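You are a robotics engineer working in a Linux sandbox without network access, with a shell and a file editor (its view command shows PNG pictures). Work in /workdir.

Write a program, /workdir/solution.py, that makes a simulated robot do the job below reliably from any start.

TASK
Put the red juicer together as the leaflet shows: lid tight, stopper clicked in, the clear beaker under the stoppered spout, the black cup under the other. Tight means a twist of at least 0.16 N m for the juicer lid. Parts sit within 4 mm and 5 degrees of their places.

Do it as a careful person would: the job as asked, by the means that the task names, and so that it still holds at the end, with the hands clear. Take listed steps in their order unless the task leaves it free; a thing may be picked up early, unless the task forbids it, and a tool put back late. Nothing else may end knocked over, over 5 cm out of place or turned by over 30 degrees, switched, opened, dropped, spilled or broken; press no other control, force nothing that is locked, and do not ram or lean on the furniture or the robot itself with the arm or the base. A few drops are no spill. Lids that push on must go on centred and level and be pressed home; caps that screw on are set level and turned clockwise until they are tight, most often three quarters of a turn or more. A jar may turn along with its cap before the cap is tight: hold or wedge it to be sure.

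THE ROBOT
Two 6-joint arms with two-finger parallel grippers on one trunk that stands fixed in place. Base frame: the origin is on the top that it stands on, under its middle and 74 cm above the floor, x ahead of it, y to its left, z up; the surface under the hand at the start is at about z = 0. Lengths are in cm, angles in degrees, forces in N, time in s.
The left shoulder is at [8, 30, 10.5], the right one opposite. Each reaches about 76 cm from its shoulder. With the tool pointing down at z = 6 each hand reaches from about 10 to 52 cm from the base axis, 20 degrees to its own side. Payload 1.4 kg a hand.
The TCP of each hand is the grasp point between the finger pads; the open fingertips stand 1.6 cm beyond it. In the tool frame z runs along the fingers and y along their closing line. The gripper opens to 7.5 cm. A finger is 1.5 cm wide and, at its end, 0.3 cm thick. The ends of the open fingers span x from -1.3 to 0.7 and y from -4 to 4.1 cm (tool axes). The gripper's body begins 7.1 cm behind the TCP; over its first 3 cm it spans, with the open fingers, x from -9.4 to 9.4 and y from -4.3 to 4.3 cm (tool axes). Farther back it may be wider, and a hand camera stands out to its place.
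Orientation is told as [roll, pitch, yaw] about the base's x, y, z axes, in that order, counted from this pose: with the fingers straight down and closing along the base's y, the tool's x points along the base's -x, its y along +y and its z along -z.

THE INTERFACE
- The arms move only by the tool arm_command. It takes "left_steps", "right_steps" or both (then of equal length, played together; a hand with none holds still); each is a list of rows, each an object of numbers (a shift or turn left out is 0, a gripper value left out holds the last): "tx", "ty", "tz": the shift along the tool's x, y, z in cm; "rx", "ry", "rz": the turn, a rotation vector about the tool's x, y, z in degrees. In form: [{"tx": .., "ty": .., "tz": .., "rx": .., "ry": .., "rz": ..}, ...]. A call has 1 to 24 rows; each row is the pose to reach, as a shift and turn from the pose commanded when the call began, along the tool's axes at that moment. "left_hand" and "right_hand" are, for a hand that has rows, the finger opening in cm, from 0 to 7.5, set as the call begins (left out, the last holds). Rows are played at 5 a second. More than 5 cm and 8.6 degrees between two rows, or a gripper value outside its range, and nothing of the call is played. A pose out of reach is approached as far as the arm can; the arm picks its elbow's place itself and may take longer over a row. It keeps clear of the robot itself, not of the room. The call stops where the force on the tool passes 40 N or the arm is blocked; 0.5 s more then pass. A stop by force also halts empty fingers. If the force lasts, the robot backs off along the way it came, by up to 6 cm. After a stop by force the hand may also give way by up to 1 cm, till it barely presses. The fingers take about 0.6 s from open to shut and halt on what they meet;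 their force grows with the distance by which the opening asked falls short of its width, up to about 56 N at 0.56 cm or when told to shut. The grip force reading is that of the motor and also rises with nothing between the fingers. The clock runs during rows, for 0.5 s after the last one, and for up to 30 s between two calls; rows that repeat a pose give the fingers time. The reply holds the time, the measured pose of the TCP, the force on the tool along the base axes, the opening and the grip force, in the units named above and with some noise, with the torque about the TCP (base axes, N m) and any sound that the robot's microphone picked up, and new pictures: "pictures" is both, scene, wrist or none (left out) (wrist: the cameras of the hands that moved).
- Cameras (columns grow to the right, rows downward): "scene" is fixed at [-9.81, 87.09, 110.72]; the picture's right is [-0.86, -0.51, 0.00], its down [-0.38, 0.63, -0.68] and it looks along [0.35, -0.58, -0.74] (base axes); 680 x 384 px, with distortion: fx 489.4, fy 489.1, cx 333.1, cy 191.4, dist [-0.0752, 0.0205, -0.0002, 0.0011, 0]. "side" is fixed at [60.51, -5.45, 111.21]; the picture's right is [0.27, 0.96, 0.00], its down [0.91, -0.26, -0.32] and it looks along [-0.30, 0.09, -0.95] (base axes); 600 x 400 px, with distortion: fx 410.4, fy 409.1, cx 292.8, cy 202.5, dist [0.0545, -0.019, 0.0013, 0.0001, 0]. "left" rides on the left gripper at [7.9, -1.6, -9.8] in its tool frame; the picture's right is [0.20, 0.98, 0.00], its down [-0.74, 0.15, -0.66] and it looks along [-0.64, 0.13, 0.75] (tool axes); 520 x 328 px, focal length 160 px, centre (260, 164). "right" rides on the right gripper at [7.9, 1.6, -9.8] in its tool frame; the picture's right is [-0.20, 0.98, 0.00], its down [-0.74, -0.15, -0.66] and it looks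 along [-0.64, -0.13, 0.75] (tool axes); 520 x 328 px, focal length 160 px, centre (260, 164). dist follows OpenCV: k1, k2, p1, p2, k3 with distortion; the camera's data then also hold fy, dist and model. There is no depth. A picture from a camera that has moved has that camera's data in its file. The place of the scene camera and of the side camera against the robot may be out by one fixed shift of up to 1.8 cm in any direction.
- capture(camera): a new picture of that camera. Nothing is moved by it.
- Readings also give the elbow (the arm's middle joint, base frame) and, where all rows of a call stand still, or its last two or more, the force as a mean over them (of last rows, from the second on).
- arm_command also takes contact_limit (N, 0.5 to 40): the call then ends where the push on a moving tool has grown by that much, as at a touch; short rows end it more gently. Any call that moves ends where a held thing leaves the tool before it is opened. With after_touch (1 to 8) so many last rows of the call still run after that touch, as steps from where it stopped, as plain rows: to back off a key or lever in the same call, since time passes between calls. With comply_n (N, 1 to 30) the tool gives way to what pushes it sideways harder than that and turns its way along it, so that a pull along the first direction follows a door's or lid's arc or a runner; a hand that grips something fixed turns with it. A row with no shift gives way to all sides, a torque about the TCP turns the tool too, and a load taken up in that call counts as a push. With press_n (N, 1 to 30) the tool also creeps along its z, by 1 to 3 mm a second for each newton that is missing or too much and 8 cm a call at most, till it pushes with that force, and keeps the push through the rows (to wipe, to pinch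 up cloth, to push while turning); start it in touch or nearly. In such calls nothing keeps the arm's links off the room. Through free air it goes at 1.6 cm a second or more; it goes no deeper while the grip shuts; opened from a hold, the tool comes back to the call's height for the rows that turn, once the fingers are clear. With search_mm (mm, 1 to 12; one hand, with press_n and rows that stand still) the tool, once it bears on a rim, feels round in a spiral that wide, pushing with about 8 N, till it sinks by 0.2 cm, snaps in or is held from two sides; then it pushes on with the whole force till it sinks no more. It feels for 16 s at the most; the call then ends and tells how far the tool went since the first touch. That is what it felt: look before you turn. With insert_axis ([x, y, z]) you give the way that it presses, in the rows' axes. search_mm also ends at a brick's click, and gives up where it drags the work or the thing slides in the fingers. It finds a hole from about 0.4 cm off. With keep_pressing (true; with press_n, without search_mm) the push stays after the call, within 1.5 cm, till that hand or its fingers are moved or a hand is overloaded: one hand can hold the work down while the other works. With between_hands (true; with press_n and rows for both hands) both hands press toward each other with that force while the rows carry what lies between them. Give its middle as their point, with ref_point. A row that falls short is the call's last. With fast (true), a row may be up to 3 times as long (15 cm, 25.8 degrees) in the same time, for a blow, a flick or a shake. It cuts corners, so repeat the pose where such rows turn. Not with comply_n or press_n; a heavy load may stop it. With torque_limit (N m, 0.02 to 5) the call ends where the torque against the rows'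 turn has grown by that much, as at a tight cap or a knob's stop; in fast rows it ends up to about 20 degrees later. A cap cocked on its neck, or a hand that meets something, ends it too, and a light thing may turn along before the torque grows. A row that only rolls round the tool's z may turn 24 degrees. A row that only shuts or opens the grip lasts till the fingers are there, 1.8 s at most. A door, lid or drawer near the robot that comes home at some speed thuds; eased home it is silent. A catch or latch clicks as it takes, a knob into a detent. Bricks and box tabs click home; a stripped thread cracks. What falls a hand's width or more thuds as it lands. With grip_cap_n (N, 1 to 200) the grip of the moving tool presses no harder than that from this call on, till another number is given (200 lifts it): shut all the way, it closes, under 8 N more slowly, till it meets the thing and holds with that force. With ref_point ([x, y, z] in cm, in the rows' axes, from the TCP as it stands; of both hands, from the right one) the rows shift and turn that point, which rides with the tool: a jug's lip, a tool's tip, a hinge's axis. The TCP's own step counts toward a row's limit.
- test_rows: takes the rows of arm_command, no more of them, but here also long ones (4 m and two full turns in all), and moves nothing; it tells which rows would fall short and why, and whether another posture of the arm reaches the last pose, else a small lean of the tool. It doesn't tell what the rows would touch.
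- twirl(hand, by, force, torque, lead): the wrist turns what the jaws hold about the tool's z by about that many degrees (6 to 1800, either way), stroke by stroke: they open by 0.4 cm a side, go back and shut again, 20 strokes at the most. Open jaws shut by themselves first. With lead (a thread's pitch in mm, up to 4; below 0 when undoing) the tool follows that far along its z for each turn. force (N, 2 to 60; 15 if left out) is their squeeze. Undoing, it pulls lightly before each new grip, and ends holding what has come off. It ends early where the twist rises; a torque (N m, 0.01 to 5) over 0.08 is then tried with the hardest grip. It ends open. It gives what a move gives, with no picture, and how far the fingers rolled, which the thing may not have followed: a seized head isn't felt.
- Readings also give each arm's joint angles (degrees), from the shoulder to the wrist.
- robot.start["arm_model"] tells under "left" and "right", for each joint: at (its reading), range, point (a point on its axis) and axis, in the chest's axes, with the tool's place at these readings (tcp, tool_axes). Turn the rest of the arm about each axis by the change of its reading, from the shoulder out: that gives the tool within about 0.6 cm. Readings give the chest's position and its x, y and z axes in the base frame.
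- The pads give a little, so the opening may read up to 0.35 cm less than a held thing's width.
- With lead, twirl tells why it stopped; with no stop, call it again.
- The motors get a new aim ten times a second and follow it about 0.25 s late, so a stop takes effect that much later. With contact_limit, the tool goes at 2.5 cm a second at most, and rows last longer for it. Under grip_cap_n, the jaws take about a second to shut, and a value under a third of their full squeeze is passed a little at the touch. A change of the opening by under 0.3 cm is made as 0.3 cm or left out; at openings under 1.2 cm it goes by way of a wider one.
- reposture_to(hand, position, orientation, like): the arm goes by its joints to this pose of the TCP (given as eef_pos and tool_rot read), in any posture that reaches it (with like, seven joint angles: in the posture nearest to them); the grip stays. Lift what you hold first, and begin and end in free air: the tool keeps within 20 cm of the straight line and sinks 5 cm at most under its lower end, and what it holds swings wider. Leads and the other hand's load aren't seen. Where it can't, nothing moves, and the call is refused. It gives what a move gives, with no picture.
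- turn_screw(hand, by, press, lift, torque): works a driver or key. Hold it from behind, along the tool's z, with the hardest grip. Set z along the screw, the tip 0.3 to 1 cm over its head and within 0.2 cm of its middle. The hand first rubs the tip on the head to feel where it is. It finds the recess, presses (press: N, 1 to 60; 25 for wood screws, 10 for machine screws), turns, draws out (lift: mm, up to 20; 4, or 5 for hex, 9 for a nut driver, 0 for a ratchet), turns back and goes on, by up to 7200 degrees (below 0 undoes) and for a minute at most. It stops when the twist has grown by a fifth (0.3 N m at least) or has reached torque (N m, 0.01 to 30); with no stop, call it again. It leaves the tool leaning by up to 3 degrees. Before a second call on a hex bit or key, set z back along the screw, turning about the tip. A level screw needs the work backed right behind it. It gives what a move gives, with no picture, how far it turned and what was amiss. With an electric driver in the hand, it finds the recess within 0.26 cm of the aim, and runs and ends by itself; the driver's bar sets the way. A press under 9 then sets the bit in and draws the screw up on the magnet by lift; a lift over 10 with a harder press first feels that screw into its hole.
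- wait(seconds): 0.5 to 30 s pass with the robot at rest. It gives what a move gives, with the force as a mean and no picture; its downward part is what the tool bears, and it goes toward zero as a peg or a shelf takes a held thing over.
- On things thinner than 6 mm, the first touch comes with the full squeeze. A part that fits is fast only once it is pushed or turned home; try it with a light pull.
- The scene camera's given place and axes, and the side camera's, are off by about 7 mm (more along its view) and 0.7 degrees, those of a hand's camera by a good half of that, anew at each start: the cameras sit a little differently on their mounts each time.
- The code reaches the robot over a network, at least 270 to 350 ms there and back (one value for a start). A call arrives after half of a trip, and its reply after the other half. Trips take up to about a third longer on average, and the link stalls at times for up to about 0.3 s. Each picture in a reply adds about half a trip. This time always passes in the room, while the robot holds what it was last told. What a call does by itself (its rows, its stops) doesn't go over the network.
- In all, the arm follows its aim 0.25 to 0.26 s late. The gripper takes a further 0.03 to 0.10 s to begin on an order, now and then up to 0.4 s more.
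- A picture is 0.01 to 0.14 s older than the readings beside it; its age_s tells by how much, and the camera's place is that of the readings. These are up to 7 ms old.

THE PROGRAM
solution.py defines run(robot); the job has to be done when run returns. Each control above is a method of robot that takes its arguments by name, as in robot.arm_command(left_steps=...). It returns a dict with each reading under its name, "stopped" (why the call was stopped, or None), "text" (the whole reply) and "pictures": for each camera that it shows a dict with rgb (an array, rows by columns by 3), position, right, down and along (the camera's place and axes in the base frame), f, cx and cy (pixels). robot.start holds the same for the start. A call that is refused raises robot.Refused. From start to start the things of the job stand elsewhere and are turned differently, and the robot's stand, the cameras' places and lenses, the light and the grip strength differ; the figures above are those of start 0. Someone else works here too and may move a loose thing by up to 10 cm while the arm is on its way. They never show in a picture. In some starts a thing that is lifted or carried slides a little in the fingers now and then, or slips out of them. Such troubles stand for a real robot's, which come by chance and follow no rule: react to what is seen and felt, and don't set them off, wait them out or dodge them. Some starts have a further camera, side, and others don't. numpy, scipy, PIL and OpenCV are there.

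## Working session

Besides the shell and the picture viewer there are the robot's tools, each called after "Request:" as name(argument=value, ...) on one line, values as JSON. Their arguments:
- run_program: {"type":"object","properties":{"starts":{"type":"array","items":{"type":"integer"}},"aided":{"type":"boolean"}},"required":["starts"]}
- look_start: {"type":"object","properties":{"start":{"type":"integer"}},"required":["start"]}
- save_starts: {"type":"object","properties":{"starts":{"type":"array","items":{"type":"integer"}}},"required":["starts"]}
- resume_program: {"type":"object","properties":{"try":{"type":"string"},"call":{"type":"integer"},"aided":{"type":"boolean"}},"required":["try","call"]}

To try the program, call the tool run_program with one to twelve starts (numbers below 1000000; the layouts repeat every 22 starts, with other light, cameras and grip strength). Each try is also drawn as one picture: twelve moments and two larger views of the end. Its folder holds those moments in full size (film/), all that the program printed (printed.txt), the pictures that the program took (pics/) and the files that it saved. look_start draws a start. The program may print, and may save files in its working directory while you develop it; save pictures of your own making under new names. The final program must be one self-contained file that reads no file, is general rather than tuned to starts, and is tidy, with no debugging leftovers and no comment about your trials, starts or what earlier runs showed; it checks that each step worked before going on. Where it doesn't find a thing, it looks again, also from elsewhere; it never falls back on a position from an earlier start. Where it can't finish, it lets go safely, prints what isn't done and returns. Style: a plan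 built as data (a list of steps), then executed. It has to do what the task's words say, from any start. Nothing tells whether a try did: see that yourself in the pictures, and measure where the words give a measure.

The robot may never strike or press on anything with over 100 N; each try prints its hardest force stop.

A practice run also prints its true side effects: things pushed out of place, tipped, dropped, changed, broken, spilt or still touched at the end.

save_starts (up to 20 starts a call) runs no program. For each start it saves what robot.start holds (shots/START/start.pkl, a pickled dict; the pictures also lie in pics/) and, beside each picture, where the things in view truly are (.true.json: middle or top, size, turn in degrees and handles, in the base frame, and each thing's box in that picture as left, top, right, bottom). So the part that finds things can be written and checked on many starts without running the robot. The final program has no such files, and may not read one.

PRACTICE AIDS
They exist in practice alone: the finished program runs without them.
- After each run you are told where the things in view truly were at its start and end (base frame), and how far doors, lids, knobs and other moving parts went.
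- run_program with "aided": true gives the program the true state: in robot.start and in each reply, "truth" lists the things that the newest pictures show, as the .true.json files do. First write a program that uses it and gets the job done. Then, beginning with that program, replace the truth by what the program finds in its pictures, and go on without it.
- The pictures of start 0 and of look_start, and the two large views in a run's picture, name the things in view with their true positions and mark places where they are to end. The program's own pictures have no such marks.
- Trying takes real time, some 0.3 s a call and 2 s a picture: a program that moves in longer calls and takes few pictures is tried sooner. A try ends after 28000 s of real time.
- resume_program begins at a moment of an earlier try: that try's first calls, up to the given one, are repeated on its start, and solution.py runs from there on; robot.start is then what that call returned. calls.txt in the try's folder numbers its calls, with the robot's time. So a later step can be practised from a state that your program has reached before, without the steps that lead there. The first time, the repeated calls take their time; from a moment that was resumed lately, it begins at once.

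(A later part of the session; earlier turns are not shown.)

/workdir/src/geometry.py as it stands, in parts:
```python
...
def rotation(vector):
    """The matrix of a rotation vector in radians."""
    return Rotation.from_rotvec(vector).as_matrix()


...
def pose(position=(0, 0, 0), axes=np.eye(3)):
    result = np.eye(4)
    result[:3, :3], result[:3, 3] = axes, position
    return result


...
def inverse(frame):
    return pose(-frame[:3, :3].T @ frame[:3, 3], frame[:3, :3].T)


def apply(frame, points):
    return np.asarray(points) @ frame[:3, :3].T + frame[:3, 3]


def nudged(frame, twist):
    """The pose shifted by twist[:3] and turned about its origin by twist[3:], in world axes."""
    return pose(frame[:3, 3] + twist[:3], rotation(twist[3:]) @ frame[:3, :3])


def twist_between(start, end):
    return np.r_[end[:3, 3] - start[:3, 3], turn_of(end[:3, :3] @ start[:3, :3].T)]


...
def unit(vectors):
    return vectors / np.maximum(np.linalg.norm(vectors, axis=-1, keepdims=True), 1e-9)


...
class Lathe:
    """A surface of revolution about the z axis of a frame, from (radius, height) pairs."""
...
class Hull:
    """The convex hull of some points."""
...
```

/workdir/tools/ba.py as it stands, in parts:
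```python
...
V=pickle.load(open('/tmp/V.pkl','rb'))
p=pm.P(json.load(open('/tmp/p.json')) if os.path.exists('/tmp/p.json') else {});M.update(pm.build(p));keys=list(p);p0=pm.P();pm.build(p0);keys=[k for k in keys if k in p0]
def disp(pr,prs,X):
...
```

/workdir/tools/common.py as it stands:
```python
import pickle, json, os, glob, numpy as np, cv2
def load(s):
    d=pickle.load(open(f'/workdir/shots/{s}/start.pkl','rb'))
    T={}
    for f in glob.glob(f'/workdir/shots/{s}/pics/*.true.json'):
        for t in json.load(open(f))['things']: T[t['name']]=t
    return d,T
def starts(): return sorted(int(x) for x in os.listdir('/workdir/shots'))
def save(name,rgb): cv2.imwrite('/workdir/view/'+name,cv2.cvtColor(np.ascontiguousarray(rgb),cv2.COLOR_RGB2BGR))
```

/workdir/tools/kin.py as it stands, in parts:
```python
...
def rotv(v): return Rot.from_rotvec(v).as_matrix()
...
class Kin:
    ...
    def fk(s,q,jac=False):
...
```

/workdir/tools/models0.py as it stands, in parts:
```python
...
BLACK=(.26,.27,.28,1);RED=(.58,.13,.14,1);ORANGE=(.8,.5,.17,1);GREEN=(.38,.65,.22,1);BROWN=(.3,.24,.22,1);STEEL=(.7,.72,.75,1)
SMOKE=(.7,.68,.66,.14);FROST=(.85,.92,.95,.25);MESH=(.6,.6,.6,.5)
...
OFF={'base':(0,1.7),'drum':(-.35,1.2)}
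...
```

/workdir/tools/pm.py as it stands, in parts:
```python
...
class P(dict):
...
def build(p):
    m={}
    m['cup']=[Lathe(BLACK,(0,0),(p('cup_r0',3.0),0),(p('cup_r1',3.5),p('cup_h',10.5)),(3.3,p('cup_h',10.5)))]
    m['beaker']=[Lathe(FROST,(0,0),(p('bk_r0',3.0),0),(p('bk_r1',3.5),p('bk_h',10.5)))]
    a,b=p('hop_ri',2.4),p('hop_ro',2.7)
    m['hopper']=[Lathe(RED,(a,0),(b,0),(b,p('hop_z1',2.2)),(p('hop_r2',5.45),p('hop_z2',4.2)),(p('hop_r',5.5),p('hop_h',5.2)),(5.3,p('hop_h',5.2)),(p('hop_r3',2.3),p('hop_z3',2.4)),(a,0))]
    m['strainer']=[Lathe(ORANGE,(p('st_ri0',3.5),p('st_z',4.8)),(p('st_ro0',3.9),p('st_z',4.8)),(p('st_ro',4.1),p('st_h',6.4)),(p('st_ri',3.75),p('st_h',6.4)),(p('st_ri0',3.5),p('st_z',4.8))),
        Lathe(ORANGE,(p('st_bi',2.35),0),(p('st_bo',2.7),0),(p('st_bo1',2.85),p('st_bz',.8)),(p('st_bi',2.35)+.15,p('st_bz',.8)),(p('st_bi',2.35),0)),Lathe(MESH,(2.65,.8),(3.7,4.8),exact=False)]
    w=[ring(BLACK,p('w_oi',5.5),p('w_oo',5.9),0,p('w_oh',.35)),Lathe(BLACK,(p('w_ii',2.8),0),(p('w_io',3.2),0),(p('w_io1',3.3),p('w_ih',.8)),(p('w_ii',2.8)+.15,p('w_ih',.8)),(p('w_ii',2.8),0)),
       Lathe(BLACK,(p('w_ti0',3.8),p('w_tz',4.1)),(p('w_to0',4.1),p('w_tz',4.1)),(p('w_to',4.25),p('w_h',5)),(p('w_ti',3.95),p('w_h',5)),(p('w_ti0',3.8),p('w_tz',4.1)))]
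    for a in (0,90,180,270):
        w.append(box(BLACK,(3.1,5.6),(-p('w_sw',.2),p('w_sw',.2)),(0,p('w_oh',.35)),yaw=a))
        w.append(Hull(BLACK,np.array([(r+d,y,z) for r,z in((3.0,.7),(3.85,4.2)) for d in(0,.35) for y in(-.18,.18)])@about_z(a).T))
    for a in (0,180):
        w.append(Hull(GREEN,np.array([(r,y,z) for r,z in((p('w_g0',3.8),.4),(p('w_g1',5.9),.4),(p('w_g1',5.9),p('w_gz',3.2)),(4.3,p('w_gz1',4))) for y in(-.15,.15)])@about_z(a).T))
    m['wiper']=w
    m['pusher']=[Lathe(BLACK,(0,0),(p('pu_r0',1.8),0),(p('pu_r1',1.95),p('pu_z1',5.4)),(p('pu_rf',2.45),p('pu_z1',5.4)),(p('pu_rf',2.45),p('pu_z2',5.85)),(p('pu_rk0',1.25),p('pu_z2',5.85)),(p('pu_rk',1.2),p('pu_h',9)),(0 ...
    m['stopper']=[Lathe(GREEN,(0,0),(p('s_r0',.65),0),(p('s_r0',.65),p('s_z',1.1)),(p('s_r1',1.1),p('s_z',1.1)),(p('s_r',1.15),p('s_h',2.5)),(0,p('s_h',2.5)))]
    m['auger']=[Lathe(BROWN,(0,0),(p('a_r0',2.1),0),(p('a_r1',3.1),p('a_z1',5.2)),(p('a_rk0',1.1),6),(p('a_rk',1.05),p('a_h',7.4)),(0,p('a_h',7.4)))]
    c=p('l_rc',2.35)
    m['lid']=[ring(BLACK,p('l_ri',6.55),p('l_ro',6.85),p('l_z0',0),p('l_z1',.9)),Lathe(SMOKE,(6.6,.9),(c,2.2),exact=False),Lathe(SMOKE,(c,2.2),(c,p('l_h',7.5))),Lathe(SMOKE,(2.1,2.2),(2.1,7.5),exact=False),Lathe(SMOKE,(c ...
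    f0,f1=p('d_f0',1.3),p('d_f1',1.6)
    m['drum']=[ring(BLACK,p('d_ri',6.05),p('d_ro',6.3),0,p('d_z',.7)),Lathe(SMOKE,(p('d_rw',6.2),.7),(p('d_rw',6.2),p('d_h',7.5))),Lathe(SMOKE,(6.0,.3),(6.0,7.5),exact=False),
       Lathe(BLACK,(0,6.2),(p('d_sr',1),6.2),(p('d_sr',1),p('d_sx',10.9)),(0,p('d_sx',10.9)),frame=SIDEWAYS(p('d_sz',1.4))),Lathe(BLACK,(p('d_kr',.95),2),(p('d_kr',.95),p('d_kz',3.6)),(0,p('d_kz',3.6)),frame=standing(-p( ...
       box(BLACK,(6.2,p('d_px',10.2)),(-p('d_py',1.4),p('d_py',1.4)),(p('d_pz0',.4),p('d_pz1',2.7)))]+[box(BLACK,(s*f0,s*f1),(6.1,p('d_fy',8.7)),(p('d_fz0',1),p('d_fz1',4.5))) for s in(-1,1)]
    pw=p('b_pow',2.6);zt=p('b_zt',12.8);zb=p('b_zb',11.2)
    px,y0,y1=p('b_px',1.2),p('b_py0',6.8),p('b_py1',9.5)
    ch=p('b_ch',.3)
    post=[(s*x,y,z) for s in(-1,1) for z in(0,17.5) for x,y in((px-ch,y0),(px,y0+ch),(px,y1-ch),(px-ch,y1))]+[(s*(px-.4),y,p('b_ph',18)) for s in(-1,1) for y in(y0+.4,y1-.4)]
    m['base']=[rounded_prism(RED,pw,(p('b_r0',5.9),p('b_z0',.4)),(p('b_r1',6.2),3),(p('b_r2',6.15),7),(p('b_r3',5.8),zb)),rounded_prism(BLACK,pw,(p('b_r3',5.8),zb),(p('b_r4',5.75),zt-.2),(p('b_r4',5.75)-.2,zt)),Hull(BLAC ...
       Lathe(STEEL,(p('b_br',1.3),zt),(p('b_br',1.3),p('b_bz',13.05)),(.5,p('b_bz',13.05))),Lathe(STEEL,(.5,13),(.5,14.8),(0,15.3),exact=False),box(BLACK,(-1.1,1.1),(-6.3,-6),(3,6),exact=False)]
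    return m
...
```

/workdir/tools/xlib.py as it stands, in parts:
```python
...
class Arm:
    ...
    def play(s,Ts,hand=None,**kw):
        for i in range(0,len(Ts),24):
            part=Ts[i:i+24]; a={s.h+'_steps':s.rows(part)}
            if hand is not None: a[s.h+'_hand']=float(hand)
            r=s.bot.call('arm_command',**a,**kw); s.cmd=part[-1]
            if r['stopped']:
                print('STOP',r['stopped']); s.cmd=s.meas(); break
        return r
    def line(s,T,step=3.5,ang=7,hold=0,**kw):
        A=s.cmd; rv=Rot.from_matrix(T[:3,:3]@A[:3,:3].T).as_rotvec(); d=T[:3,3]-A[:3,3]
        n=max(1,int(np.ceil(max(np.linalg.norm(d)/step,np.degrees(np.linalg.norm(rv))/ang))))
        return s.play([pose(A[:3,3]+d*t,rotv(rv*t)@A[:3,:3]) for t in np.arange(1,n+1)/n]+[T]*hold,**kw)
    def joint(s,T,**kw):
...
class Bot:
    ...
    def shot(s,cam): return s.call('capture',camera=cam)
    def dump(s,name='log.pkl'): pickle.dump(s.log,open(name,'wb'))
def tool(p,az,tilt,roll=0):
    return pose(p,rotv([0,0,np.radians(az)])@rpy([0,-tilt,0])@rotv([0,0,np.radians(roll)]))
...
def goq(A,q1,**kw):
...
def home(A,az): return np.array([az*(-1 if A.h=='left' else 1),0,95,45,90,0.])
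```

View /workdir/view/a.png

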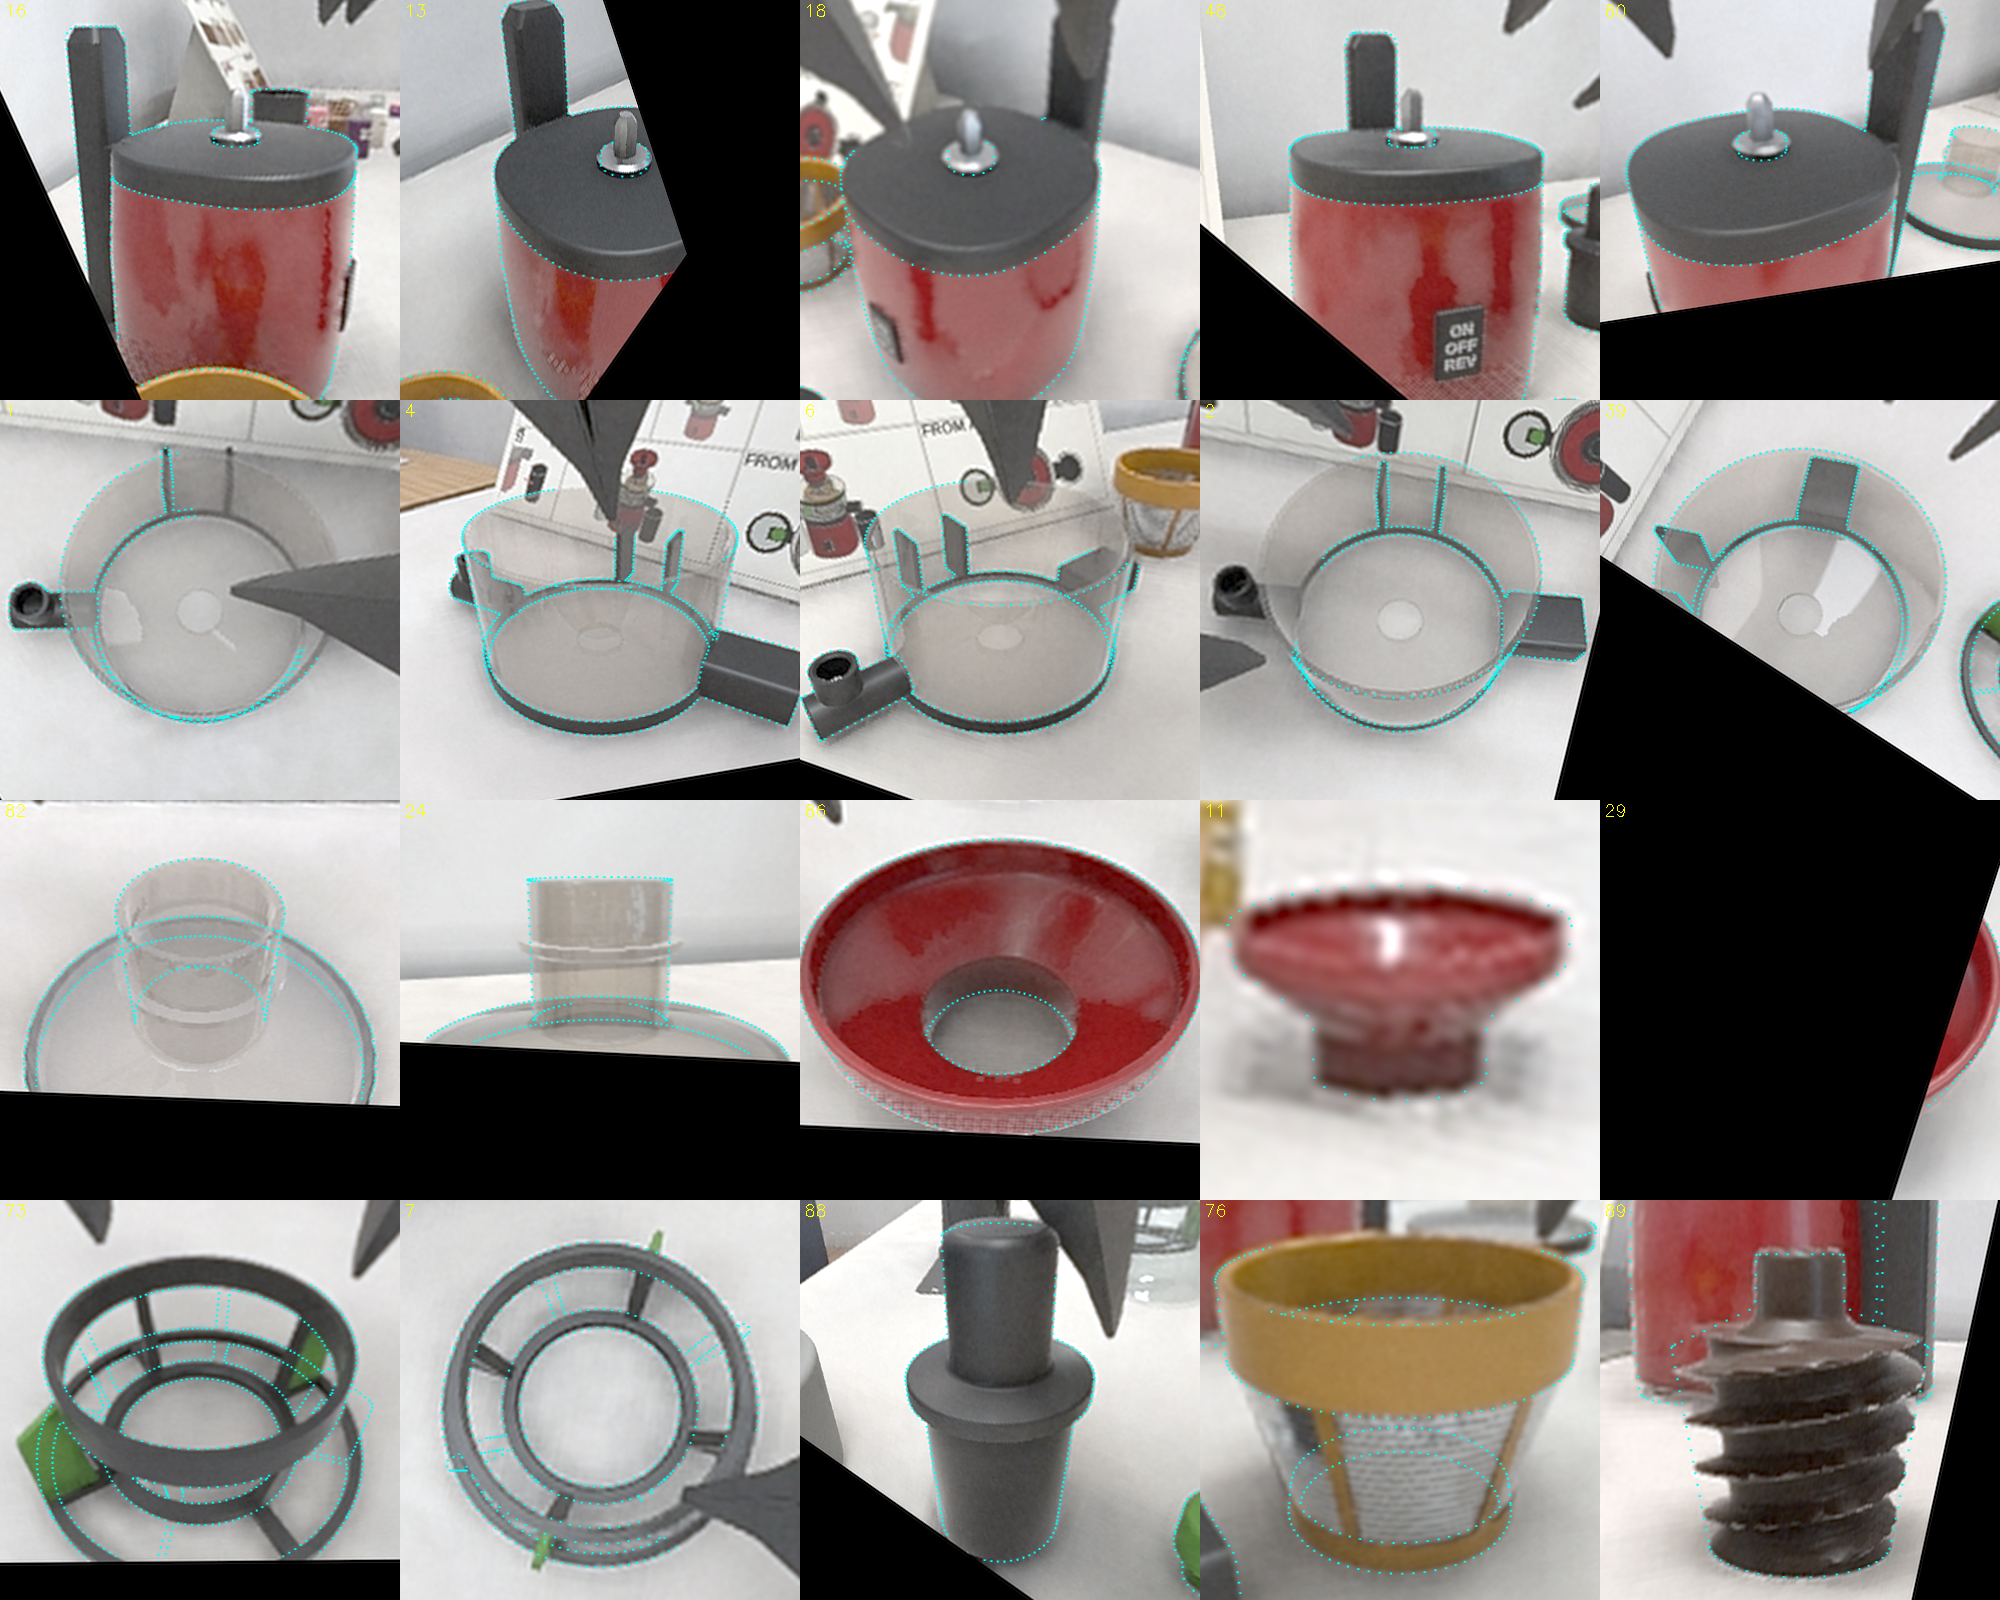

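```bash
cd /workdir/tools; python3 - <<'EOF'
s=open('pm.py').read()
s=s.replace("for a in (0,90,180,270):","for a in (45,135,225,315):").replace("for a in (0,180):","for a in (45,225):")
s=s.replace("for r,z in((3.0,.7),(3.85,4.2)) for d in(0,.35) for y in(-.18,.18)]","for r,z in((p('w_p0',3.2),.5),(p('w_p1',4.2),3.9)) for d in(0,p('w_pd',.4)) for y in(-p('w_pw',.18),p('w_pw',.18))]")
s=s.replace("Lathe(MESH,(2.65,.8),(3.7,4.8),exact=False)","Lathe((.75,.75,.75,1),(2.75,.7),(3.85,4.55),exact=False)")
s=s.replace("(p('st_ri0',3.5),p('st_z',4.8)),(p('st_ro0',3.9)","(3.75,p('st_z',4.8)),(p('st_ro0',3.9)").replace("(p('st_ri',3.75),p('st_h',6.4)),(p('st_ri0',3.5),p('st_z',4.8)))","(3.85,p('st_h',6.4)),(3.75,p('st_z',4.8)))")
s=s.replace("(p('b_r4',5.75)-.2,zt))","(p('b_r4',5.75)-.2,zt),(2,p('b_zd',12.8)))").replace("Hull(BLACK,post),","Hull(BLACK,post),box(BLACK,(-p('b_wx',1.1),p('b_wx',1.1)),(5.5,7.3),(0,p('b_wz',12))),")
s=s.replace("(p('b_br',1.3),zt),(p('b_br',1.3),p('b_bz',13.05)),(.5,p('b_bz',13.05)))","(p('b_br',1.3),p('b_bz',13.05)),(.5,p('b_bz',13.05)+.1))")
s=s.replace("Lathe(SMOKE,(6.6,.9),(c,2.2),exact=False)","Lathe(SMOKE,(6.7,0),(6.7,1.25),(c,2.0),exact=False)").replace("Lathe(SMOKE,(6.0,.3),(6.0,7.5),exact=False)","Lathe(SMOKE,(6.15,.3),(6.15,7.45),exact=False)")
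s=s.replace("box(BLACK,(-1.1,1.1),(-6.3,-6),(3,6),exact=False)","box(BLACK,(-p('b_sx',1.2),p('b_sx',1.2)),(-p('b_sy',6.35),-6),(p('b_sz0',2.5),p('b_sz1',6.2)))")
s=s.replace("(c,2.2)","(c,2.0)").replace("(2.1,2.2),(2.1,7.5)","(2.25,2.0),(2.25,7.45)").replace("(2.75,5)","(2.9,5)")
s=s.replace("'w_oo',5.9","'w_oo',5.95").replace("'w_ii',2.8","'w_ii',3.1").replace("'w_io',3.2","'w_io',3.6").replace("'w_io1',3.3","'w_io1',3.6").replace("'w_ti0',3.8","'w_ti0',4.2").replace("'w_to0',4.1","'w_to0',4.55").replace("'w_to',4.25","'w_to',4.55").replace("'w_ti',3.95","'w_ti',4.2").replace("'w_g0',3.8","'w_g0',4.2").replace("(4.3,p('w_gz1',4))","(4.5,p('w_gz1',4))")
open('pm.py','w').write(s)
import json
p=json.load(open('/tmp/p.json'))
for k in ['w_sw','w_g0','w_g1','w_gz','w_gz1','b_br','b_bz']: p.pop(k)
json.dump(p,open('/tmp/p.json','w'))
EOF
python3 ba.py 4 4 3 3 2.5 2 2 2 | tail -3
cat > err.py <<'EOF'
from fit0 import *
from scipy.optimize import least_squares
V=pickle.load(open('/tmp/V.pkl','rb'))
MODEL=load(0)[0]['arm_model'];K={h:kin.Kin(MODEL[h],np.array([0,-.02,10.5])) for h in MODEL}
def design(v):
    q=np.array(v.read[v.name+'_joint angles'])[[0,1,3,4,5,6]];F,J,P=K[v.name].fk(q,True);c=v.T0[:3,3];A=J[3:].T
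    Jq=np.vstack([np.cross(A,c-P).T,A.T]);R=F[:3,:3]
    Jm=np.block([[R,np.zeros((3,3))],[np.zeros((3,3)),R]])
    masses=[(1,(P[1]+P[2])/2,1.5),(2,(P[2]+P[3])/2,1.0),(3,P[3],.45),(4,P[4],.4),(5,apply(F,[-3.5,0,-8]),.6)]
    tau=np.array([sum(A[j]@np.cross(p-P[j],[0,0,-m*9.81])/100 for k,p,m in masses if k>=j) for j in range(6)])
    return Jq,Jm,tau,q
if __name__=='__main__':
  for run in ('006_start0','006_start8','005_start4'):
    for h in('left','right'):
        S=[v for v in V if v.run==run and v.name==h and np.sqrt(np.diag(v.cov)[3:]).max()<np.radians(.25)]
        D=[design(v) for v in S];E=np.array([twist_between(v.T0,v.T) for v in S]);W=np.r_[[1/.1]*3,[1/np.radians(.25)]*3]
        for mode in('off','off+sag','off+sign'):
            A=np.vstack([np.c_[Jq*np.radians(1),Jm*np.r_[[1]*3,[np.radians(1)]*3],Jq*np.radians(1)*{'off':0,'off+sag':tau,'off+sign':np.tanh(tau/.1)}[mode]]*W[:,None] for Jq,Jm,tau,q in D]);b=(E*W).ravel()
            pr=np.r_[[3]*6,[.4]*6,[1]*6];x=np.linalg.solve(A.T@A+np.diag(1/pr**2),A.T@b);r=(b-A@x).reshape(-1,6)/W
            print(run,h,len(S),mode,'q',x[:6],'m',x[6:12],'g',x[12:],'rms',r[:,:3].std(0),np.degrees(r[:,3:]).std(0))
EOF
python3 err.py
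```

```text
2.0 {'base': 0.75, 'drum': 0.8, 'strainer': 0.73, 'lid': 0.7, 'wiper': 0.92, 'pusher': 0.7, 'beaker': 0.7, 'hopper': 0.82, 'stopper': 0.91, 'auger': 0.61, 'cup': 0.82}
cup_r0=2.93 cup_r1=3.49 cup_h=10.47 bk_r0=3.03 bk_r1=3.53 bk_h=10.51 hop_ri=2.81 hop_ro=2.83 hop_z1=2.05? hop_r2=5.38 hop_z2=3.93? hop_r=5.50 hop_h=5.10 hop_r3=2.58 hop_z3=2.09? st_z=4.54 st_ro0=4.06 st_ro=4.10 st_h=6.28 st_bi=2.67 st_bo=2.95 st_bo1=3.05 st_bz=0.77 w_oi=5.53 w_oo=5.96 w_oh=0.42 w_ii=3.07 w_io=3.72 w_io1=3.69 w_ih=0.50? w_ti0=4.24 w_tz=3.79 w_to0=4.59 w_to=4.59 w_h=4.95 w_ti=4.24 pu_r0=1.90 pu_r1=2.09 pu_z1=5.01 pu_rf=2.43 pu_z2=5.48 pu_rk0=1.32 pu_rk=1.26 pu_h=8.84 s_r0=0.65 s_z=1.19 s_r1=1.14 s_r=1.15 s_h=2.40 a_r0=2.34 a_r1=3.13 a_z1=5.06 a_rk0=1.09? a_rk=1.06 a_h=7.28 l_rc=2.49 l_ri=6.82 l_ro=6.93 l_z0=-0.04 l_z1=1.21 l_h=7.41? d_f0=1.59 d_f1=2.00 d_ri=6.39 d_ro=6.54 d_z=0.74 d_rw=6.39 d_h=7.45 d_sr=1.08 d_sx=10.78 d_sz=1.16 d_kr=1.04 d_kz=3.54 d_kx=9.22 d_px=10.36 d_py=1.61 d_pz0=0.19 d_pz1=2.17 d_fy=8.58 d_fz0=0.31? d_fz1=4.40 b_pow=2.53 b_zt=12.46 b_zb=11.17 b_px=1.42 b_py0=7.11 b_py1=9.27 b_ch=0.23? b_ph=17.96 b_r0=5.95 b_z0=-0.05 b_r1=6.15 b_r2=6.15 b_r3=5.89 b_r4=5.85 w_sw=0.30 w_p0=3.51? w_p1=4.29 w_pd=0.33? w_pw=0.29 w_g0=4.17? w_g1=5.94 w_gz=3.50? w_gz1=4.22? b_zd=12.73? b_wx=1.12? b_wz=11.90? b_br=1.28 b_bz=12.86 b_sx=1.10? b_sy=6.39 b_sz0=2.54? b_sz1=6.50?
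[ 0.01  0.27 -0.12  0.11  0.   -0.22]
006_start0 left 14 off q [-0.92  3.46 -3.48  5.17  0.49 -4.14] m [ 0.35 -0.1   0.62 -0.04  0.2   0.08] g [0. 0. 0. 0. 0. 0.] rms [0.35 0.61 0.34] [0.31 0.34 0.18]
006_start0 left 14 off+sag q [-0.97  4.34 -5.98  4.81  0.5  -4.14] m [ 0.36 -0.14  0.67  0.02  0.26  0.09] g [ 0.   -0.19  0.43  0.65 -0.6  -1.31] rms [0.29 0.62 0.2 ] [0.45 0.43 0.2 ]
006_start0 left 14 off+sign q [-0.89  3.14 -3.12  4.74  0.61 -4.05] m [ 0.38 -0.1   0.58  0.05  0.31  0.09] g [ 0.    0.35 -0.35  0.4  -0.4  -0.72] rms [0.3  0.6  0.33] [0.37 0.27 0.25]
006_start0 right 8 off q [ 0.78 -0.88  1.42 -1.63  1.82  1.05] m [ 0.2   0.09 -0.41  0.12  0.06  0.  ] g [0. 0. 0. 0. 0. 0.] rms [0.09 0.12 0.08] [0.56 0.33 0.13]
006_start0 right 8 off+sag q [ 0.77 -1.43  1.06 -1.67  1.84  1.05] m [ 0.23  0.11 -0.36  0.12  0.08 -0.  ] g [ 0.    0.09  0.04  0.43 -0.21  0.12] rms [0.09 0.13 0.08] [0.53 0.25 0.14]
006_start0 right 8 off+sign q [ 0.78 -0.78  1.16 -1.71  1.78  1.03] m [ 0.24  0.1  -0.4   0.15  0.13  0.  ] g [ 0.   -0.09  0.13  0.27 -0.05  0.3 ] rms [0.1  0.12 0.08] [0.54 0.24 0.16]
006_start8 left 11 off q [-0.03 -0.63  1.46 -1.41 -0.65  0.89] m [ 0.3  -0.4  -0.34  0.46 -0.05  0.05] g [0. 0. 0. 0. 0. 0.] rms [0.11 0.12 0.15] [0.39 0.17 0.25]
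006_start8 left 11 off+sag q [-0.02 -1.42  0.58 -1.44 -0.68  0.91] m [ 0.32 -0.38 -0.24  0.5  -0.    0.05] g [0.   0.11 0.14 0.49 0.74 0.41] rms [0.12 0.13 0.1 ] [0.31 0.16 0.22]
006_start8 left 11 off+sign q [-0.04 -0.57  1.19 -1.73 -0.73  0.85] m [ 0.31 -0.4  -0.29  0.39 -0.05  0.05] g [ 0.   -0.06  0.13  0.54  0.22  0.41] rms [0.1  0.12 0.15] [0.37 0.15 0.22]
006_start8 right 7 off q [ 0.94 -1.88  2.75 -3.29  0.47 -1.7 ] m [-0.16  0.51 -0.51  0.28 -0.25 -0.14] g [0. 0. 0. 0. 0. 0.] rms [0.12 0.22 0.26] [0.19 0.26 0.22]
006_start8 right 7 off+sag q [ 0.98 -2.96  4.12 -3.55  0.57 -1.62] m [-0.17  0.45 -0.44  0.08 -0.34 -0.13] g [ 0.    0.16 -0.25  0.66  0.4   0.29] rms [0.11 0.24 0.13] [0.23 0.3  0.21]
006_start8 right 7 off+sign q [ 0.93 -1.67  2.39 -2.91  0.38 -1.71] m [-0.16  0.51 -0.48  0.32 -0.3  -0.14] g [ 0.   -0.19  0.27 -0.25  0.12  0.46] rms [0.11 0.22 0.26] [0.24 0.22 0.22]
005_start4 left 11 off q [-0.7   1.24 -0.46  2.33  0.5  -2.2 ] m [-0.13 -0.27  0.24 -0.05  0.07  0.1 ] g [0. 0. 0. 0. 0. 0.] rms [0.16 0.33 0.22] [0.28 0.24 0.11]
005_start4 left 11 off+sag q [-0.69  0.98 -7.83  3.06  0.52 -2.2 ] m [-0.22 -0.27  0.4  -0.04  0.14  0.1 ] g [ 0.   -0.03  1.34 -0.68  0.01  0.  ] rms [0.13 0.35 0.13] [0.32 0.21 0.11]
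005_start4 left 11 off+sign q [-0.7   1.13 -0.42  2.09  0.5  -2.21] m [-0.13 -0.28  0.24 -0.05  0.06  0.1 ] g [ 0.    0.12 -0.05  0.24  0.12  0.03] rms [0.16 0.33 0.22] [0.28 0.24 0.11]
005_start4 right 8 off q [ 0.82  1.56 -1.21 -1.06  1.84 -1.2 ] m [ 0.54  0.56 -0.47  0.12 -0.23 -0.11] g [0. 0. 0. 0. 0. 0.] rms [0.12 0.2  0.06] [0.46 0.19 0.22]
005_start4 right 8 off+sag q [ 0.82  0.83 -2.9  -0.96  1.84 -1.2 ] m [ 0.49  0.56 -0.32  0.12 -0.18 -0.11] g [0.   0.1  0.31 0.33 0.06 0.  ] rms [0.11 0.21 0.05] [0.43 0.18 0.22]
005_start4 right 8 off+sign q [ 0.83  1.58 -1.1  -0.95  1.83 -1.2 ] m [ 0.54  0.55 -0.47  0.11 -0.23 -0.11] g [ 0.   -0.02 -0.12 -0.11  0.35  0.04] rms [0.12 0.2  0.06] [0.45 0.19 0.22]
```

```bash
cd /workdir/tools; cat > err2.py <<'EOF'
from err import *
def predict(v,x,mode):
    k=K[v.name];Jq,Jm,tau,q=v.D;F0=v.F0;mount=inverse(F0)@v.T0
    dq=x[:6].copy();i=12;ex=np.zeros(3);rot=np.zeros(3);F,J,P=k.fk(q,True);A=J[3:].T
    if 'g' in mode: dq+=x[i:i+6]*tau;i+=6
    if 'c' in mode: dq+=x[i:i+6]*np.sin(np.radians(q))+x[i+6:i+12]*np.cos(np.radians(q));i+=12
    F=k.fk(q+dq)
    if 't' in mode: rot=np.radians(x[i:i+6])@A;i+=6
    if 'b' in mode: ex=x[i:i+3]*.3;rot=rot+np.radians(x[i+3:i+6])*.3;i+=6
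    if 'l' in mode: ex=ex+.2*(x[i]*unit(P[2]-P[1])+x[i+1]*unit(P[3]-P[2])+x[i+2]*A[1]+x[i+3]*unit(P[4]-P[3])+x[i+4]*A[4]);i+=5
    F=nudged(F,np.r_[ex,rot])
    return F@pose(x[6:9],rotation(np.radians(x[9:12])))@mount
for v in V: v.D=design(v);v.F0=K[v.name].fk(v.D[3])
import sys
for mode in sys.argv[1:]:
  tot=[]
  for run in ('006_start0','006_start8','005_start4'):
    for h in('left','right'):
        S=[v for v in V if v.run==run and v.name==h and np.sqrt(np.diag(v.cov)[3:]).max()<np.radians(.5)]
        n=12+6*('g' in mode)+12*('c' in mode)+6*('t' in mode)+6*('b' in mode)+5*('l' in mode);pr=np.r_[[2]*6,[.4]*3,[3 if 'm' in mode else .4]*3,[2]*(n-12)]
        Ws=[np.linalg.inv(np.linalg.cholesky(4*v.cov+np.diag(np.r_[[.07]*3,[np.radians(.15)]*3]**2))) for v in S]
        res=lambda x:np.array([twist_between(predict(v,x,mode),v.T) for v in S])
        o=least_squares(lambda x:np.r_[np.concatenate([W@r for W,r in zip(Ws,res(x))]),x/pr],np.zeros(n));r=res(o.x)
        ev=2*o.cost+np.linalg.slogdet((o.jac*pr).T@(o.jac*pr))[1];tot.append(ev)
        if len(sys.argv)<4: print(run,h,len(S),'q',o.x[:6],'m',o.x[6:12],'\n    x',o.x[12:],'rms',r[:,:3].std(0),np.degrees(r[:,3:]).std(0))
  print(mode,np.round(tot),round(sum(tot)))
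EOF
python3 err2.py o m t tm g tg tb tl tc c l b tgl 2>&1
```

```text
o [1870.  214.  180.  318.  577.  287.] 3445
m [1875.  223.  188.  324.  580.  288.] 3477
t [1860.  215.  183.  247.  570.  289.] 3364
tm [1867.  223.  189.  254.  571.  290.] 3395
g [1331.  211.  176.  266.  508.  288.] 2780
tg [1324.  214.  182.  246.  491.  291.] 2748
tb [172. 147. 147. 116. 105. 126.] 813
tl [1063.  218.  178.  230.  453.  288.] 2429
tc [829. 226. 198. 216. 454. 262.] 2185
c [847. 221. 193. 236. 458. 267.] 2223
l [1160.  216.  174.  234.  465.  282.] 2531
b [167. 147. 135. 108.  99. 119.] 775
tgl [1038.  209.  187.  241.  462.  289.] 2426
```

```bash
cd /workdir/tools; python3 err2.py b;  python3 err2.py b bg bc bl bm
```

```text
006_start0 left 18 q [ 0.09  0.03  0.2   5.14  0.89 -3.4 ] m [ 0.16 -0.01 -0.21 -0.15  0.25  0.14] 
    x [ 7.28 -1.39 -1.47 -0.33 -1.69  0.89] rms [0.07 0.07 0.12] [0.24 0.27 0.14]
006_start0 right 14 q [ 0.41  0.07  0.61 -0.93  1.53  0.95] m [ 0.17  0.02 -0.47  0.01  0.02  0.03] 
    x [-0.59  0.49  0.24 -0.65 -3.23  0.31] rms [0.06 0.12 0.18] [0.27 0.41 0.15]
006_start8 left 16 q [-0.54  0.39 -0.25 -0.41 -1.44  0.78] m [ 0.28 -0.41 -0.42  0.65 -0.01 -0.  ] 
    x [-1.22  0.36 -0.85  1.21 -2.42 -0.18] rms [0.06 0.07 0.14] [0.15 0.17 0.11]
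006_start8 right 11 q [ 0.06  0.18 -0.35 -1.93 -0.07 -2.4 ] m [-0.07  0.48 -0.26 -0.06 -0.15 -0.13] 
    x [-3.44  0.78 -0.4  -0.96 -1.03 -0.48] rms [0.04 0.09 0.14] [0.21 0.19 0.12]
005_start4 left 14 q [ 0.16  0.44 -0.16  3.34  0.89 -1.32] m [-0.03  0.03 -0.28 -0.02  0.11  0.05] 
    x [ 3.51 -0.83 -1.23  0.44 -2.39 -0.23] rms [0.04 0.03 0.07] [0.08 0.12 0.1 ]
005_start4 right 12 q [ 0.27  0.25 -0.   -0.77  0.83 -1.18] m [-0.33 -0.19 -0.37 -0.09 -0.03 -0.02] 
    x [-2.57  0.43 -0.32  0.36 -3.41 -0.35] rms [0.06 0.04 0.21] [0.13 0.22 0.12]
b [167. 147. 135. 108.  99. 119.] 775
b [167. 147. 135. 108.  99. 119.] 775
bg [162. 150. 148. 126. 111. 134.] 831
bc [198. 174. 173. 144. 126. 142.] 958
bl [170. 145. 146. 117. 107. 125.] 810
bm [173. 156. 142. 115. 103. 124.] 814
```

```bash
cd /workdir/tools; cat > err3.py <<'EOF'
from err import *
import sys
for v in V: v.D=design(v);v.F0=K[v.name].fk(v.D[3])
def predict(v,x,c,mode):
    k=K[v.name];Jq,Jm,tau,q=v.D;mount=inverse(v.F0)@v.T0
    dq=x[:6].copy();m=x[6:12].copy();sh=x[12:15].copy();rot=np.zeros(3)
    if 'g' in mode: dq+=c[:6]*tau
    if 's' in mode: dq+=c[6:12]*np.tanh(tau/.05)
    if 'm' in mode: m+=c[12:18]*(np.array([1,-1,1,-1,1,-1]) if v.name=='right' else 1)
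    if 'r' in mode: rot=np.radians(c[18:21])
    if 'q' in mode: dq+=c[21:27]
    F=nudged(k.fk(q+dq),np.r_[sh,rot])
    return F@pose(m[:3],rotation(np.radians(m[3:])))@mount
G=[[v for v in V if v.run==run and v.name==h and np.sqrt(np.diag(v.cov)[3:]).max()<np.radians(.5)] for run in ('006_start0','006_start8','005_start4') for h in('left','right')]
for v in V: v.W=np.linalg.inv(np.linalg.cholesky(4*v.cov+np.diag(np.r_[[.05]*3,[np.radians(.12)]*3]**2)))
pr=np.r_[.4,.4,.4,2.5,1.5,2.5,[.3]*6,2,.6,.6];pc=np.r_[[1]*12,[.5]*6,[1]*9]
for mode in sys.argv[1:]:
    X=np.zeros((6,15));c=np.zeros(27)
    for it in range(3):
        rows=[];rhs=[];R=[]
        for g,S in enumerate(G):
            for v in S:
                f=lambda z:twist_between(predict(v,z[:15],z[15:],mode),v.T);z=np.r_[X[g],c];r=f(z);J=np.array([(r-f(z+e*1e-3))/1e-3 for e in np.eye(42)]).T
                A=np.zeros((6,90+27));A[:,g*15:g*15+15]=J[:,:15];A[:,90:]=J[:,15:];rows.append(v.W@A);rhs.append(v.W@r);R.append(r)
        A=np.vstack(rows);b=np.concatenate(rhs);s=np.r_[np.tile(pr,6),pc];z=np.r_[X.ravel(),c];H=A.T@A+np.diag(1/s**2);d=np.linalg.solve(H,A.T@b-z/s**2);z+=d;X=z[:90].reshape(6,15);c=z[90:]
    R=np.array(R);print(mode,round(b@b+((z/s)**2).sum()+np.linalg.slogdet(H*s*s[:,None])[1]),'rms',R[:,:3].std(0),np.degrees(R[:,3:]).std(0),'c',c[np.abs(c)>1e-6])
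print(X)
EOF
python3 err3.py o m r q g s gm sm rm gs gsm
```

```text
o 1036 rms [0.08 0.11 0.13] [0.37 0.29 0.18] c []
m 1036 rms [0.08 0.11 0.13] [0.37 0.29 0.18] c [ 0.12 -0.19 -0.35  0.03 -0.01  0.27]
r 832 rms [0.07 0.1  0.15] [0.25 0.29 0.15] c [-0.02 -0.77  0.01]
q 1047 rms [0.08 0.11 0.13] [0.37 0.29 0.18] c [ 0.04  0.04  0.04  0.28  0.46 -0.64]
g 962 rms [0.07 0.1  0.12] [0.37 0.24 0.17] c [0.04 0.01 0.62 0.34 0.13]
s 1024 rms [0.08 0.1  0.12] [0.37 0.27 0.18] c [-0.07  0.12  0.29 -0.03  0.05]
gm 968 rms [0.07 0.1  0.12] [0.37 0.24 0.17] c [ 0.04  0.    0.61  0.31  0.14  0.14 -0.2  -0.18  0.09 -0.03  0.27]
sm 1025 rms [0.08 0.1  0.12] [0.37 0.27 0.18] c [-0.07  0.1   0.28 -0.04  0.05  0.14 -0.2  -0.33  0.06 -0.02  0.27]
rm 835 rms [0.07 0.1  0.15] [0.25 0.29 0.15] c [ 0.03 -0.13 -0.34  0.11  0.09  0.21 -0.02 -0.77  0.01]
gs 973 rms [0.07 0.1  0.12] [0.37 0.24 0.17] c [ 0.05 -0.04  0.59  0.56 -0.02 -0.16  0.4   0.13 -0.04  0.04]
gsm 979 rms [0.08 0.1  0.12] [0.37 0.24 0.17] c [ 0.05 -0.05  0.58  0.53 -0.02 -0.16  0.42  0.13 -0.05  0.04  0.14 -0.19 -0.19  0.1  -0.04  0.27]
[[-0.19 -0.39  0.25  4.48  0.99 -3.28  0.09  0.17  0.1  -0.14  0.18  0.03  2.16 -0.6  -0.34]
 [ 0.47 -0.37  0.42 -1.36  1.83  1.03  0.19 -0.11 -0.06  0.2  -0.18  0.02 -0.16  0.2   0.22]
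 [-0.47 -0.08 -0.13 -1.   -1.12  0.78  0.17 -0.28 -0.09  0.42  0.03  0.01 -0.28  0.1  -0.17]
 [-0.02 -0.25 -0.24 -2.49  0.16 -2.28 -0.22  0.3  -0.    0.03 -0.13 -0.06 -1.    0.32 -0.09]
 [ 0.18 -0.04 -0.15  2.67  1.23 -1.31 -0.05  0.14  0.   -0.01  0.05  0.01  1.14 -0.28 -0.34]
 [ 0.18 -0.21 -0.09 -1.68  1.24 -1.27 -0.13 -0.09 -0.01  0.01  0.04 -0.01 -0.63  0.1   0.1 ]]
```

```bash
cd /workdir/tools; sed -i "s/    F=nudged(k.fk(q+dq),np.r_\[sh,rot\])/    if 'B' in mode: rb=np.radians(c[6:9]);sh=sh+np.cross(rb,v.F0[:3,3]-[40,k.pt[0,1],10]);rot=rot+rb\n    F=nudged(k.fk(q+dq),np.r_[sh,rot])/" err3.py; python3 err3.py rg rgm B Bg Br Brg Bgq rgq | cut -c1-200
```

```text
rg 777 rms [0.06 0.08 0.13] [0.22 0.23 0.13] c [ 0.03 -0.04  0.63  0.85  0.2  -0.04 -0.77 -0.01]
rgm 786 rms [0.06 0.08 0.13] [0.22 0.23 0.13] c [ 0.03 -0.05  0.62  0.81  0.19  0.07 -0.13 -0.15  0.15  0.05  0.21 -0.04 -0.77 -0.01]
B 732 rms [0.06 0.09 0.09] [0.24 0.27 0.14] c [-0.03 -0.89  0.13]
Bg 655 rms [0.05 0.07 0.08] [0.2  0.21 0.13] c [ 0.05  0.03  0.59  0.89  0.64 -0.06 -0.91  0.15]
Br 738 rms [0.06 0.09 0.09] [0.24 0.27 0.14] c [-0.07 -0.74  0.14  0.06 -0.22 -0.05]
Brg 666 rms [0.05 0.07 0.08] [0.2  0.2  0.13] c [ 0.05  0.02  0.59  0.93  0.57 -0.07 -0.82  0.17  0.03 -0.13 -0.07]
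Bgq 663 rms [0.05 0.07 0.08] [0.2  0.2  0.13] c [ 0.05  0.01  0.59  0.87  0.66 -0.06 -0.92  0.15  0.05  0.23  0.08  0.12  0.4  -0.55]
rgq 782 rms [0.06 0.08 0.13] [0.22 0.23 0.13] c [ 0.02 -0.17  0.76  0.87  0.22 -0.06 -0.79 -0.    0.08  0.02  0.87  0.24  0.38 -0.55]
[[-0.14 -0.15  0.19  4.69  0.48 -2.77  0.18 -0.03 -0.03 -0.11  0.22  0.05  2.14 -0.48 -0.26]
 [ 0.37 -0.13  0.52 -1.37  1.28  1.42  0.24  0.06 -0.26  0.02 -0.12  0.01 -0.19  0.16  0.26]
 [-0.51  0.27 -0.19 -0.89 -1.63  1.25  0.28 -0.44 -0.2   0.6   0.09  0.01 -0.35  0.16 -0.  ]
 [-0.03  0.05 -0.25 -2.35 -0.36 -1.8  -0.09  0.46 -0.11 -0.12 -0.09 -0.06 -1.04  0.25  0.09]
 [ 0.18  0.07 -0.1   2.95  0.63 -0.86 -0.07  0.03 -0.09 -0.01  0.06  0.01  1.07 -0.24 -0.29]
 [ 0.15 -0.11 -0.02 -1.53  0.45 -0.65 -0.16 -0.12 -0.22 -0.05 -0.04  0.01 -0.73  0.11 -0.  ]]
```

```bash
cd /workdir
cp /tmp/p.json tools/p.json
cat > solution.py <<'EOF'
import sys,os
sys.path.insert(0,'/workdir/tools')
from xlib import *
def run(robot):
    b=Bot(robot);L,R=b.left,b.right
    for A in (L,R):
        A.line(pose(A.cmd[:3,3]+[0,0,3],A.cmd[:3,:3]@rotv([0,np.radians(-15),0])))
        goq(A,home(A,0))
    R.joint(tool([36,-14,36],35,75,0))
    L.joint(tool([34,4,42],-50,70,0))
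    for roll in (0,45,90,-45,-90):
        L.line(tool([34,4,42],-50,70,roll),hold=2); b.shot('right')
    L.line(tool([34,4,42],-50,70,0),hand=0,hold=3); b.shot('right')
    R.joint(tool([28,-6,36],65,75,0))
    L.joint(tool([44,10,42],-28,70,0),hand=7.5)
    for roll in (0,90,-90):
        L.line(tool([44,10,42],-28,70,roll),hold=2); b.shot('right')
    goq(R,home(R,0));goq(L,home(L,0))
    R.joint(tool([50,-30,42],0,75,0)); L.joint(tool([50,0,42],-30,75,0))
    for w in (7.5,5,2.5,1,0):
        for A in (L,R):
            A.play([A.cmd]*4,hand=w); b.shot(A.h)
    b.dump()
EOF
```

```text
(no output)
```

Request:
run_program(starts=[0])

```text
start 0: the program ran to its end; ended at 86 s after 51 calls; force stops 0; side effects: none; picture: runs/007_start0/film.png
truly, at the start (base frame, cm): juicer base middle [49.1, -4.4, 9.0], turned -102.0 degrees; juicer drum middle [42.3, 27.1, 3.8], turned -81.0 degrees; wiper frame middle [21.8, 31.4, 2.5], turned -93.0 degrees; juicer strainer middle [45.9, 9.5, 3.2], turned 85.0 degrees; auger middle [10.8, 0.5, 3.7], turned -179.0 degrees; hopper middle [21.3, -35.5, 2.6], turned 32.0 degrees; pusher middle [34.9, -2.7, 4.5], turned 76.0 degrees; juice beaker middle [25.5, 9.4, 5.3], turned 44.0 degrees; pulp cup middle [47.8, -39.8, 5.3], turned -130.0 degrees; juicer lid middle [52.0, -22.8, 3.8], turned 178.0 degrees; spout stopper middle [32.1, -26.6, 1.3], turned 60.0 degrees; leaflet middle [61.9, 29.0, 13.3], turned -90.0 degrees; beet shot bottle middle [37.0, -51.5, 4.1], turned -121.0 degrees; berry shot bottle middle [45.5, -52.0, 4.1], turned -80.0 degrees; carrot shot bottle middle [28.5, -51.0, 4.1], turned -84.0 degrees; melon shot bottle middle [43.0, -59.2, 4.1], turned -113.0 degrees
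truly, at the end (base frame, cm): juicer base middle [49.1, -4.4, 9.0], turned -102.0 degrees; juicer drum middle [42.3, 27.1, 3.8], turned -81.0 degrees; wiper frame middle [21.8, 31.4, 2.5], turned -93.0 degrees; juicer strainer middle [45.9, 9.5, 3.2], turned 85.0 degrees; auger middle [10.8, 0.5, 3.7], turned -179.0 degrees; hopper middle [21.3, -35.5, 2.6], turned 32.0 degrees; pusher middle [34.9, -2.7, 4.5], turned 76.0 degrees; juice beaker middle [25.5, 9.4, 5.3], turned 44.0 degrees; pulp cup middle [47.8, -39.8, 5.3], turned -130.0 degrees; juicer lid middle [52.0, -22.8, 3.8], turned 178.0 degrees; spout stopper middle [32.1, -26.6, 1.3], turned 60.0 degrees; leaflet middle [61.9, 29.0, 13.3], turned -90.0 degrees; berry shot bottle middle [45.5, -52.0, 4.1], turned -80.0 degrees
```

```bash
cd /workdir/runs/007_start0/pics; python3 - <<'EOF'
import cv2,glob,numpy as np
F=sorted(glob.glob('*right.png'))[1:10]
ims=[cv2.resize((255*(cv2.imread(f)[::-1,::-1][40:,60:460]/255.)**.5).astype(np.uint8),None,fx=1.6,fy=1.6,interpolation=cv2.INTER_CUBIC) for f in F]
cv2.imwrite('/workdir/view/a.png',np.vstack([np.hstack(ims[i:i+3]) for i in (0,3,6)]))
EOF
```

```text
(no output)
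```

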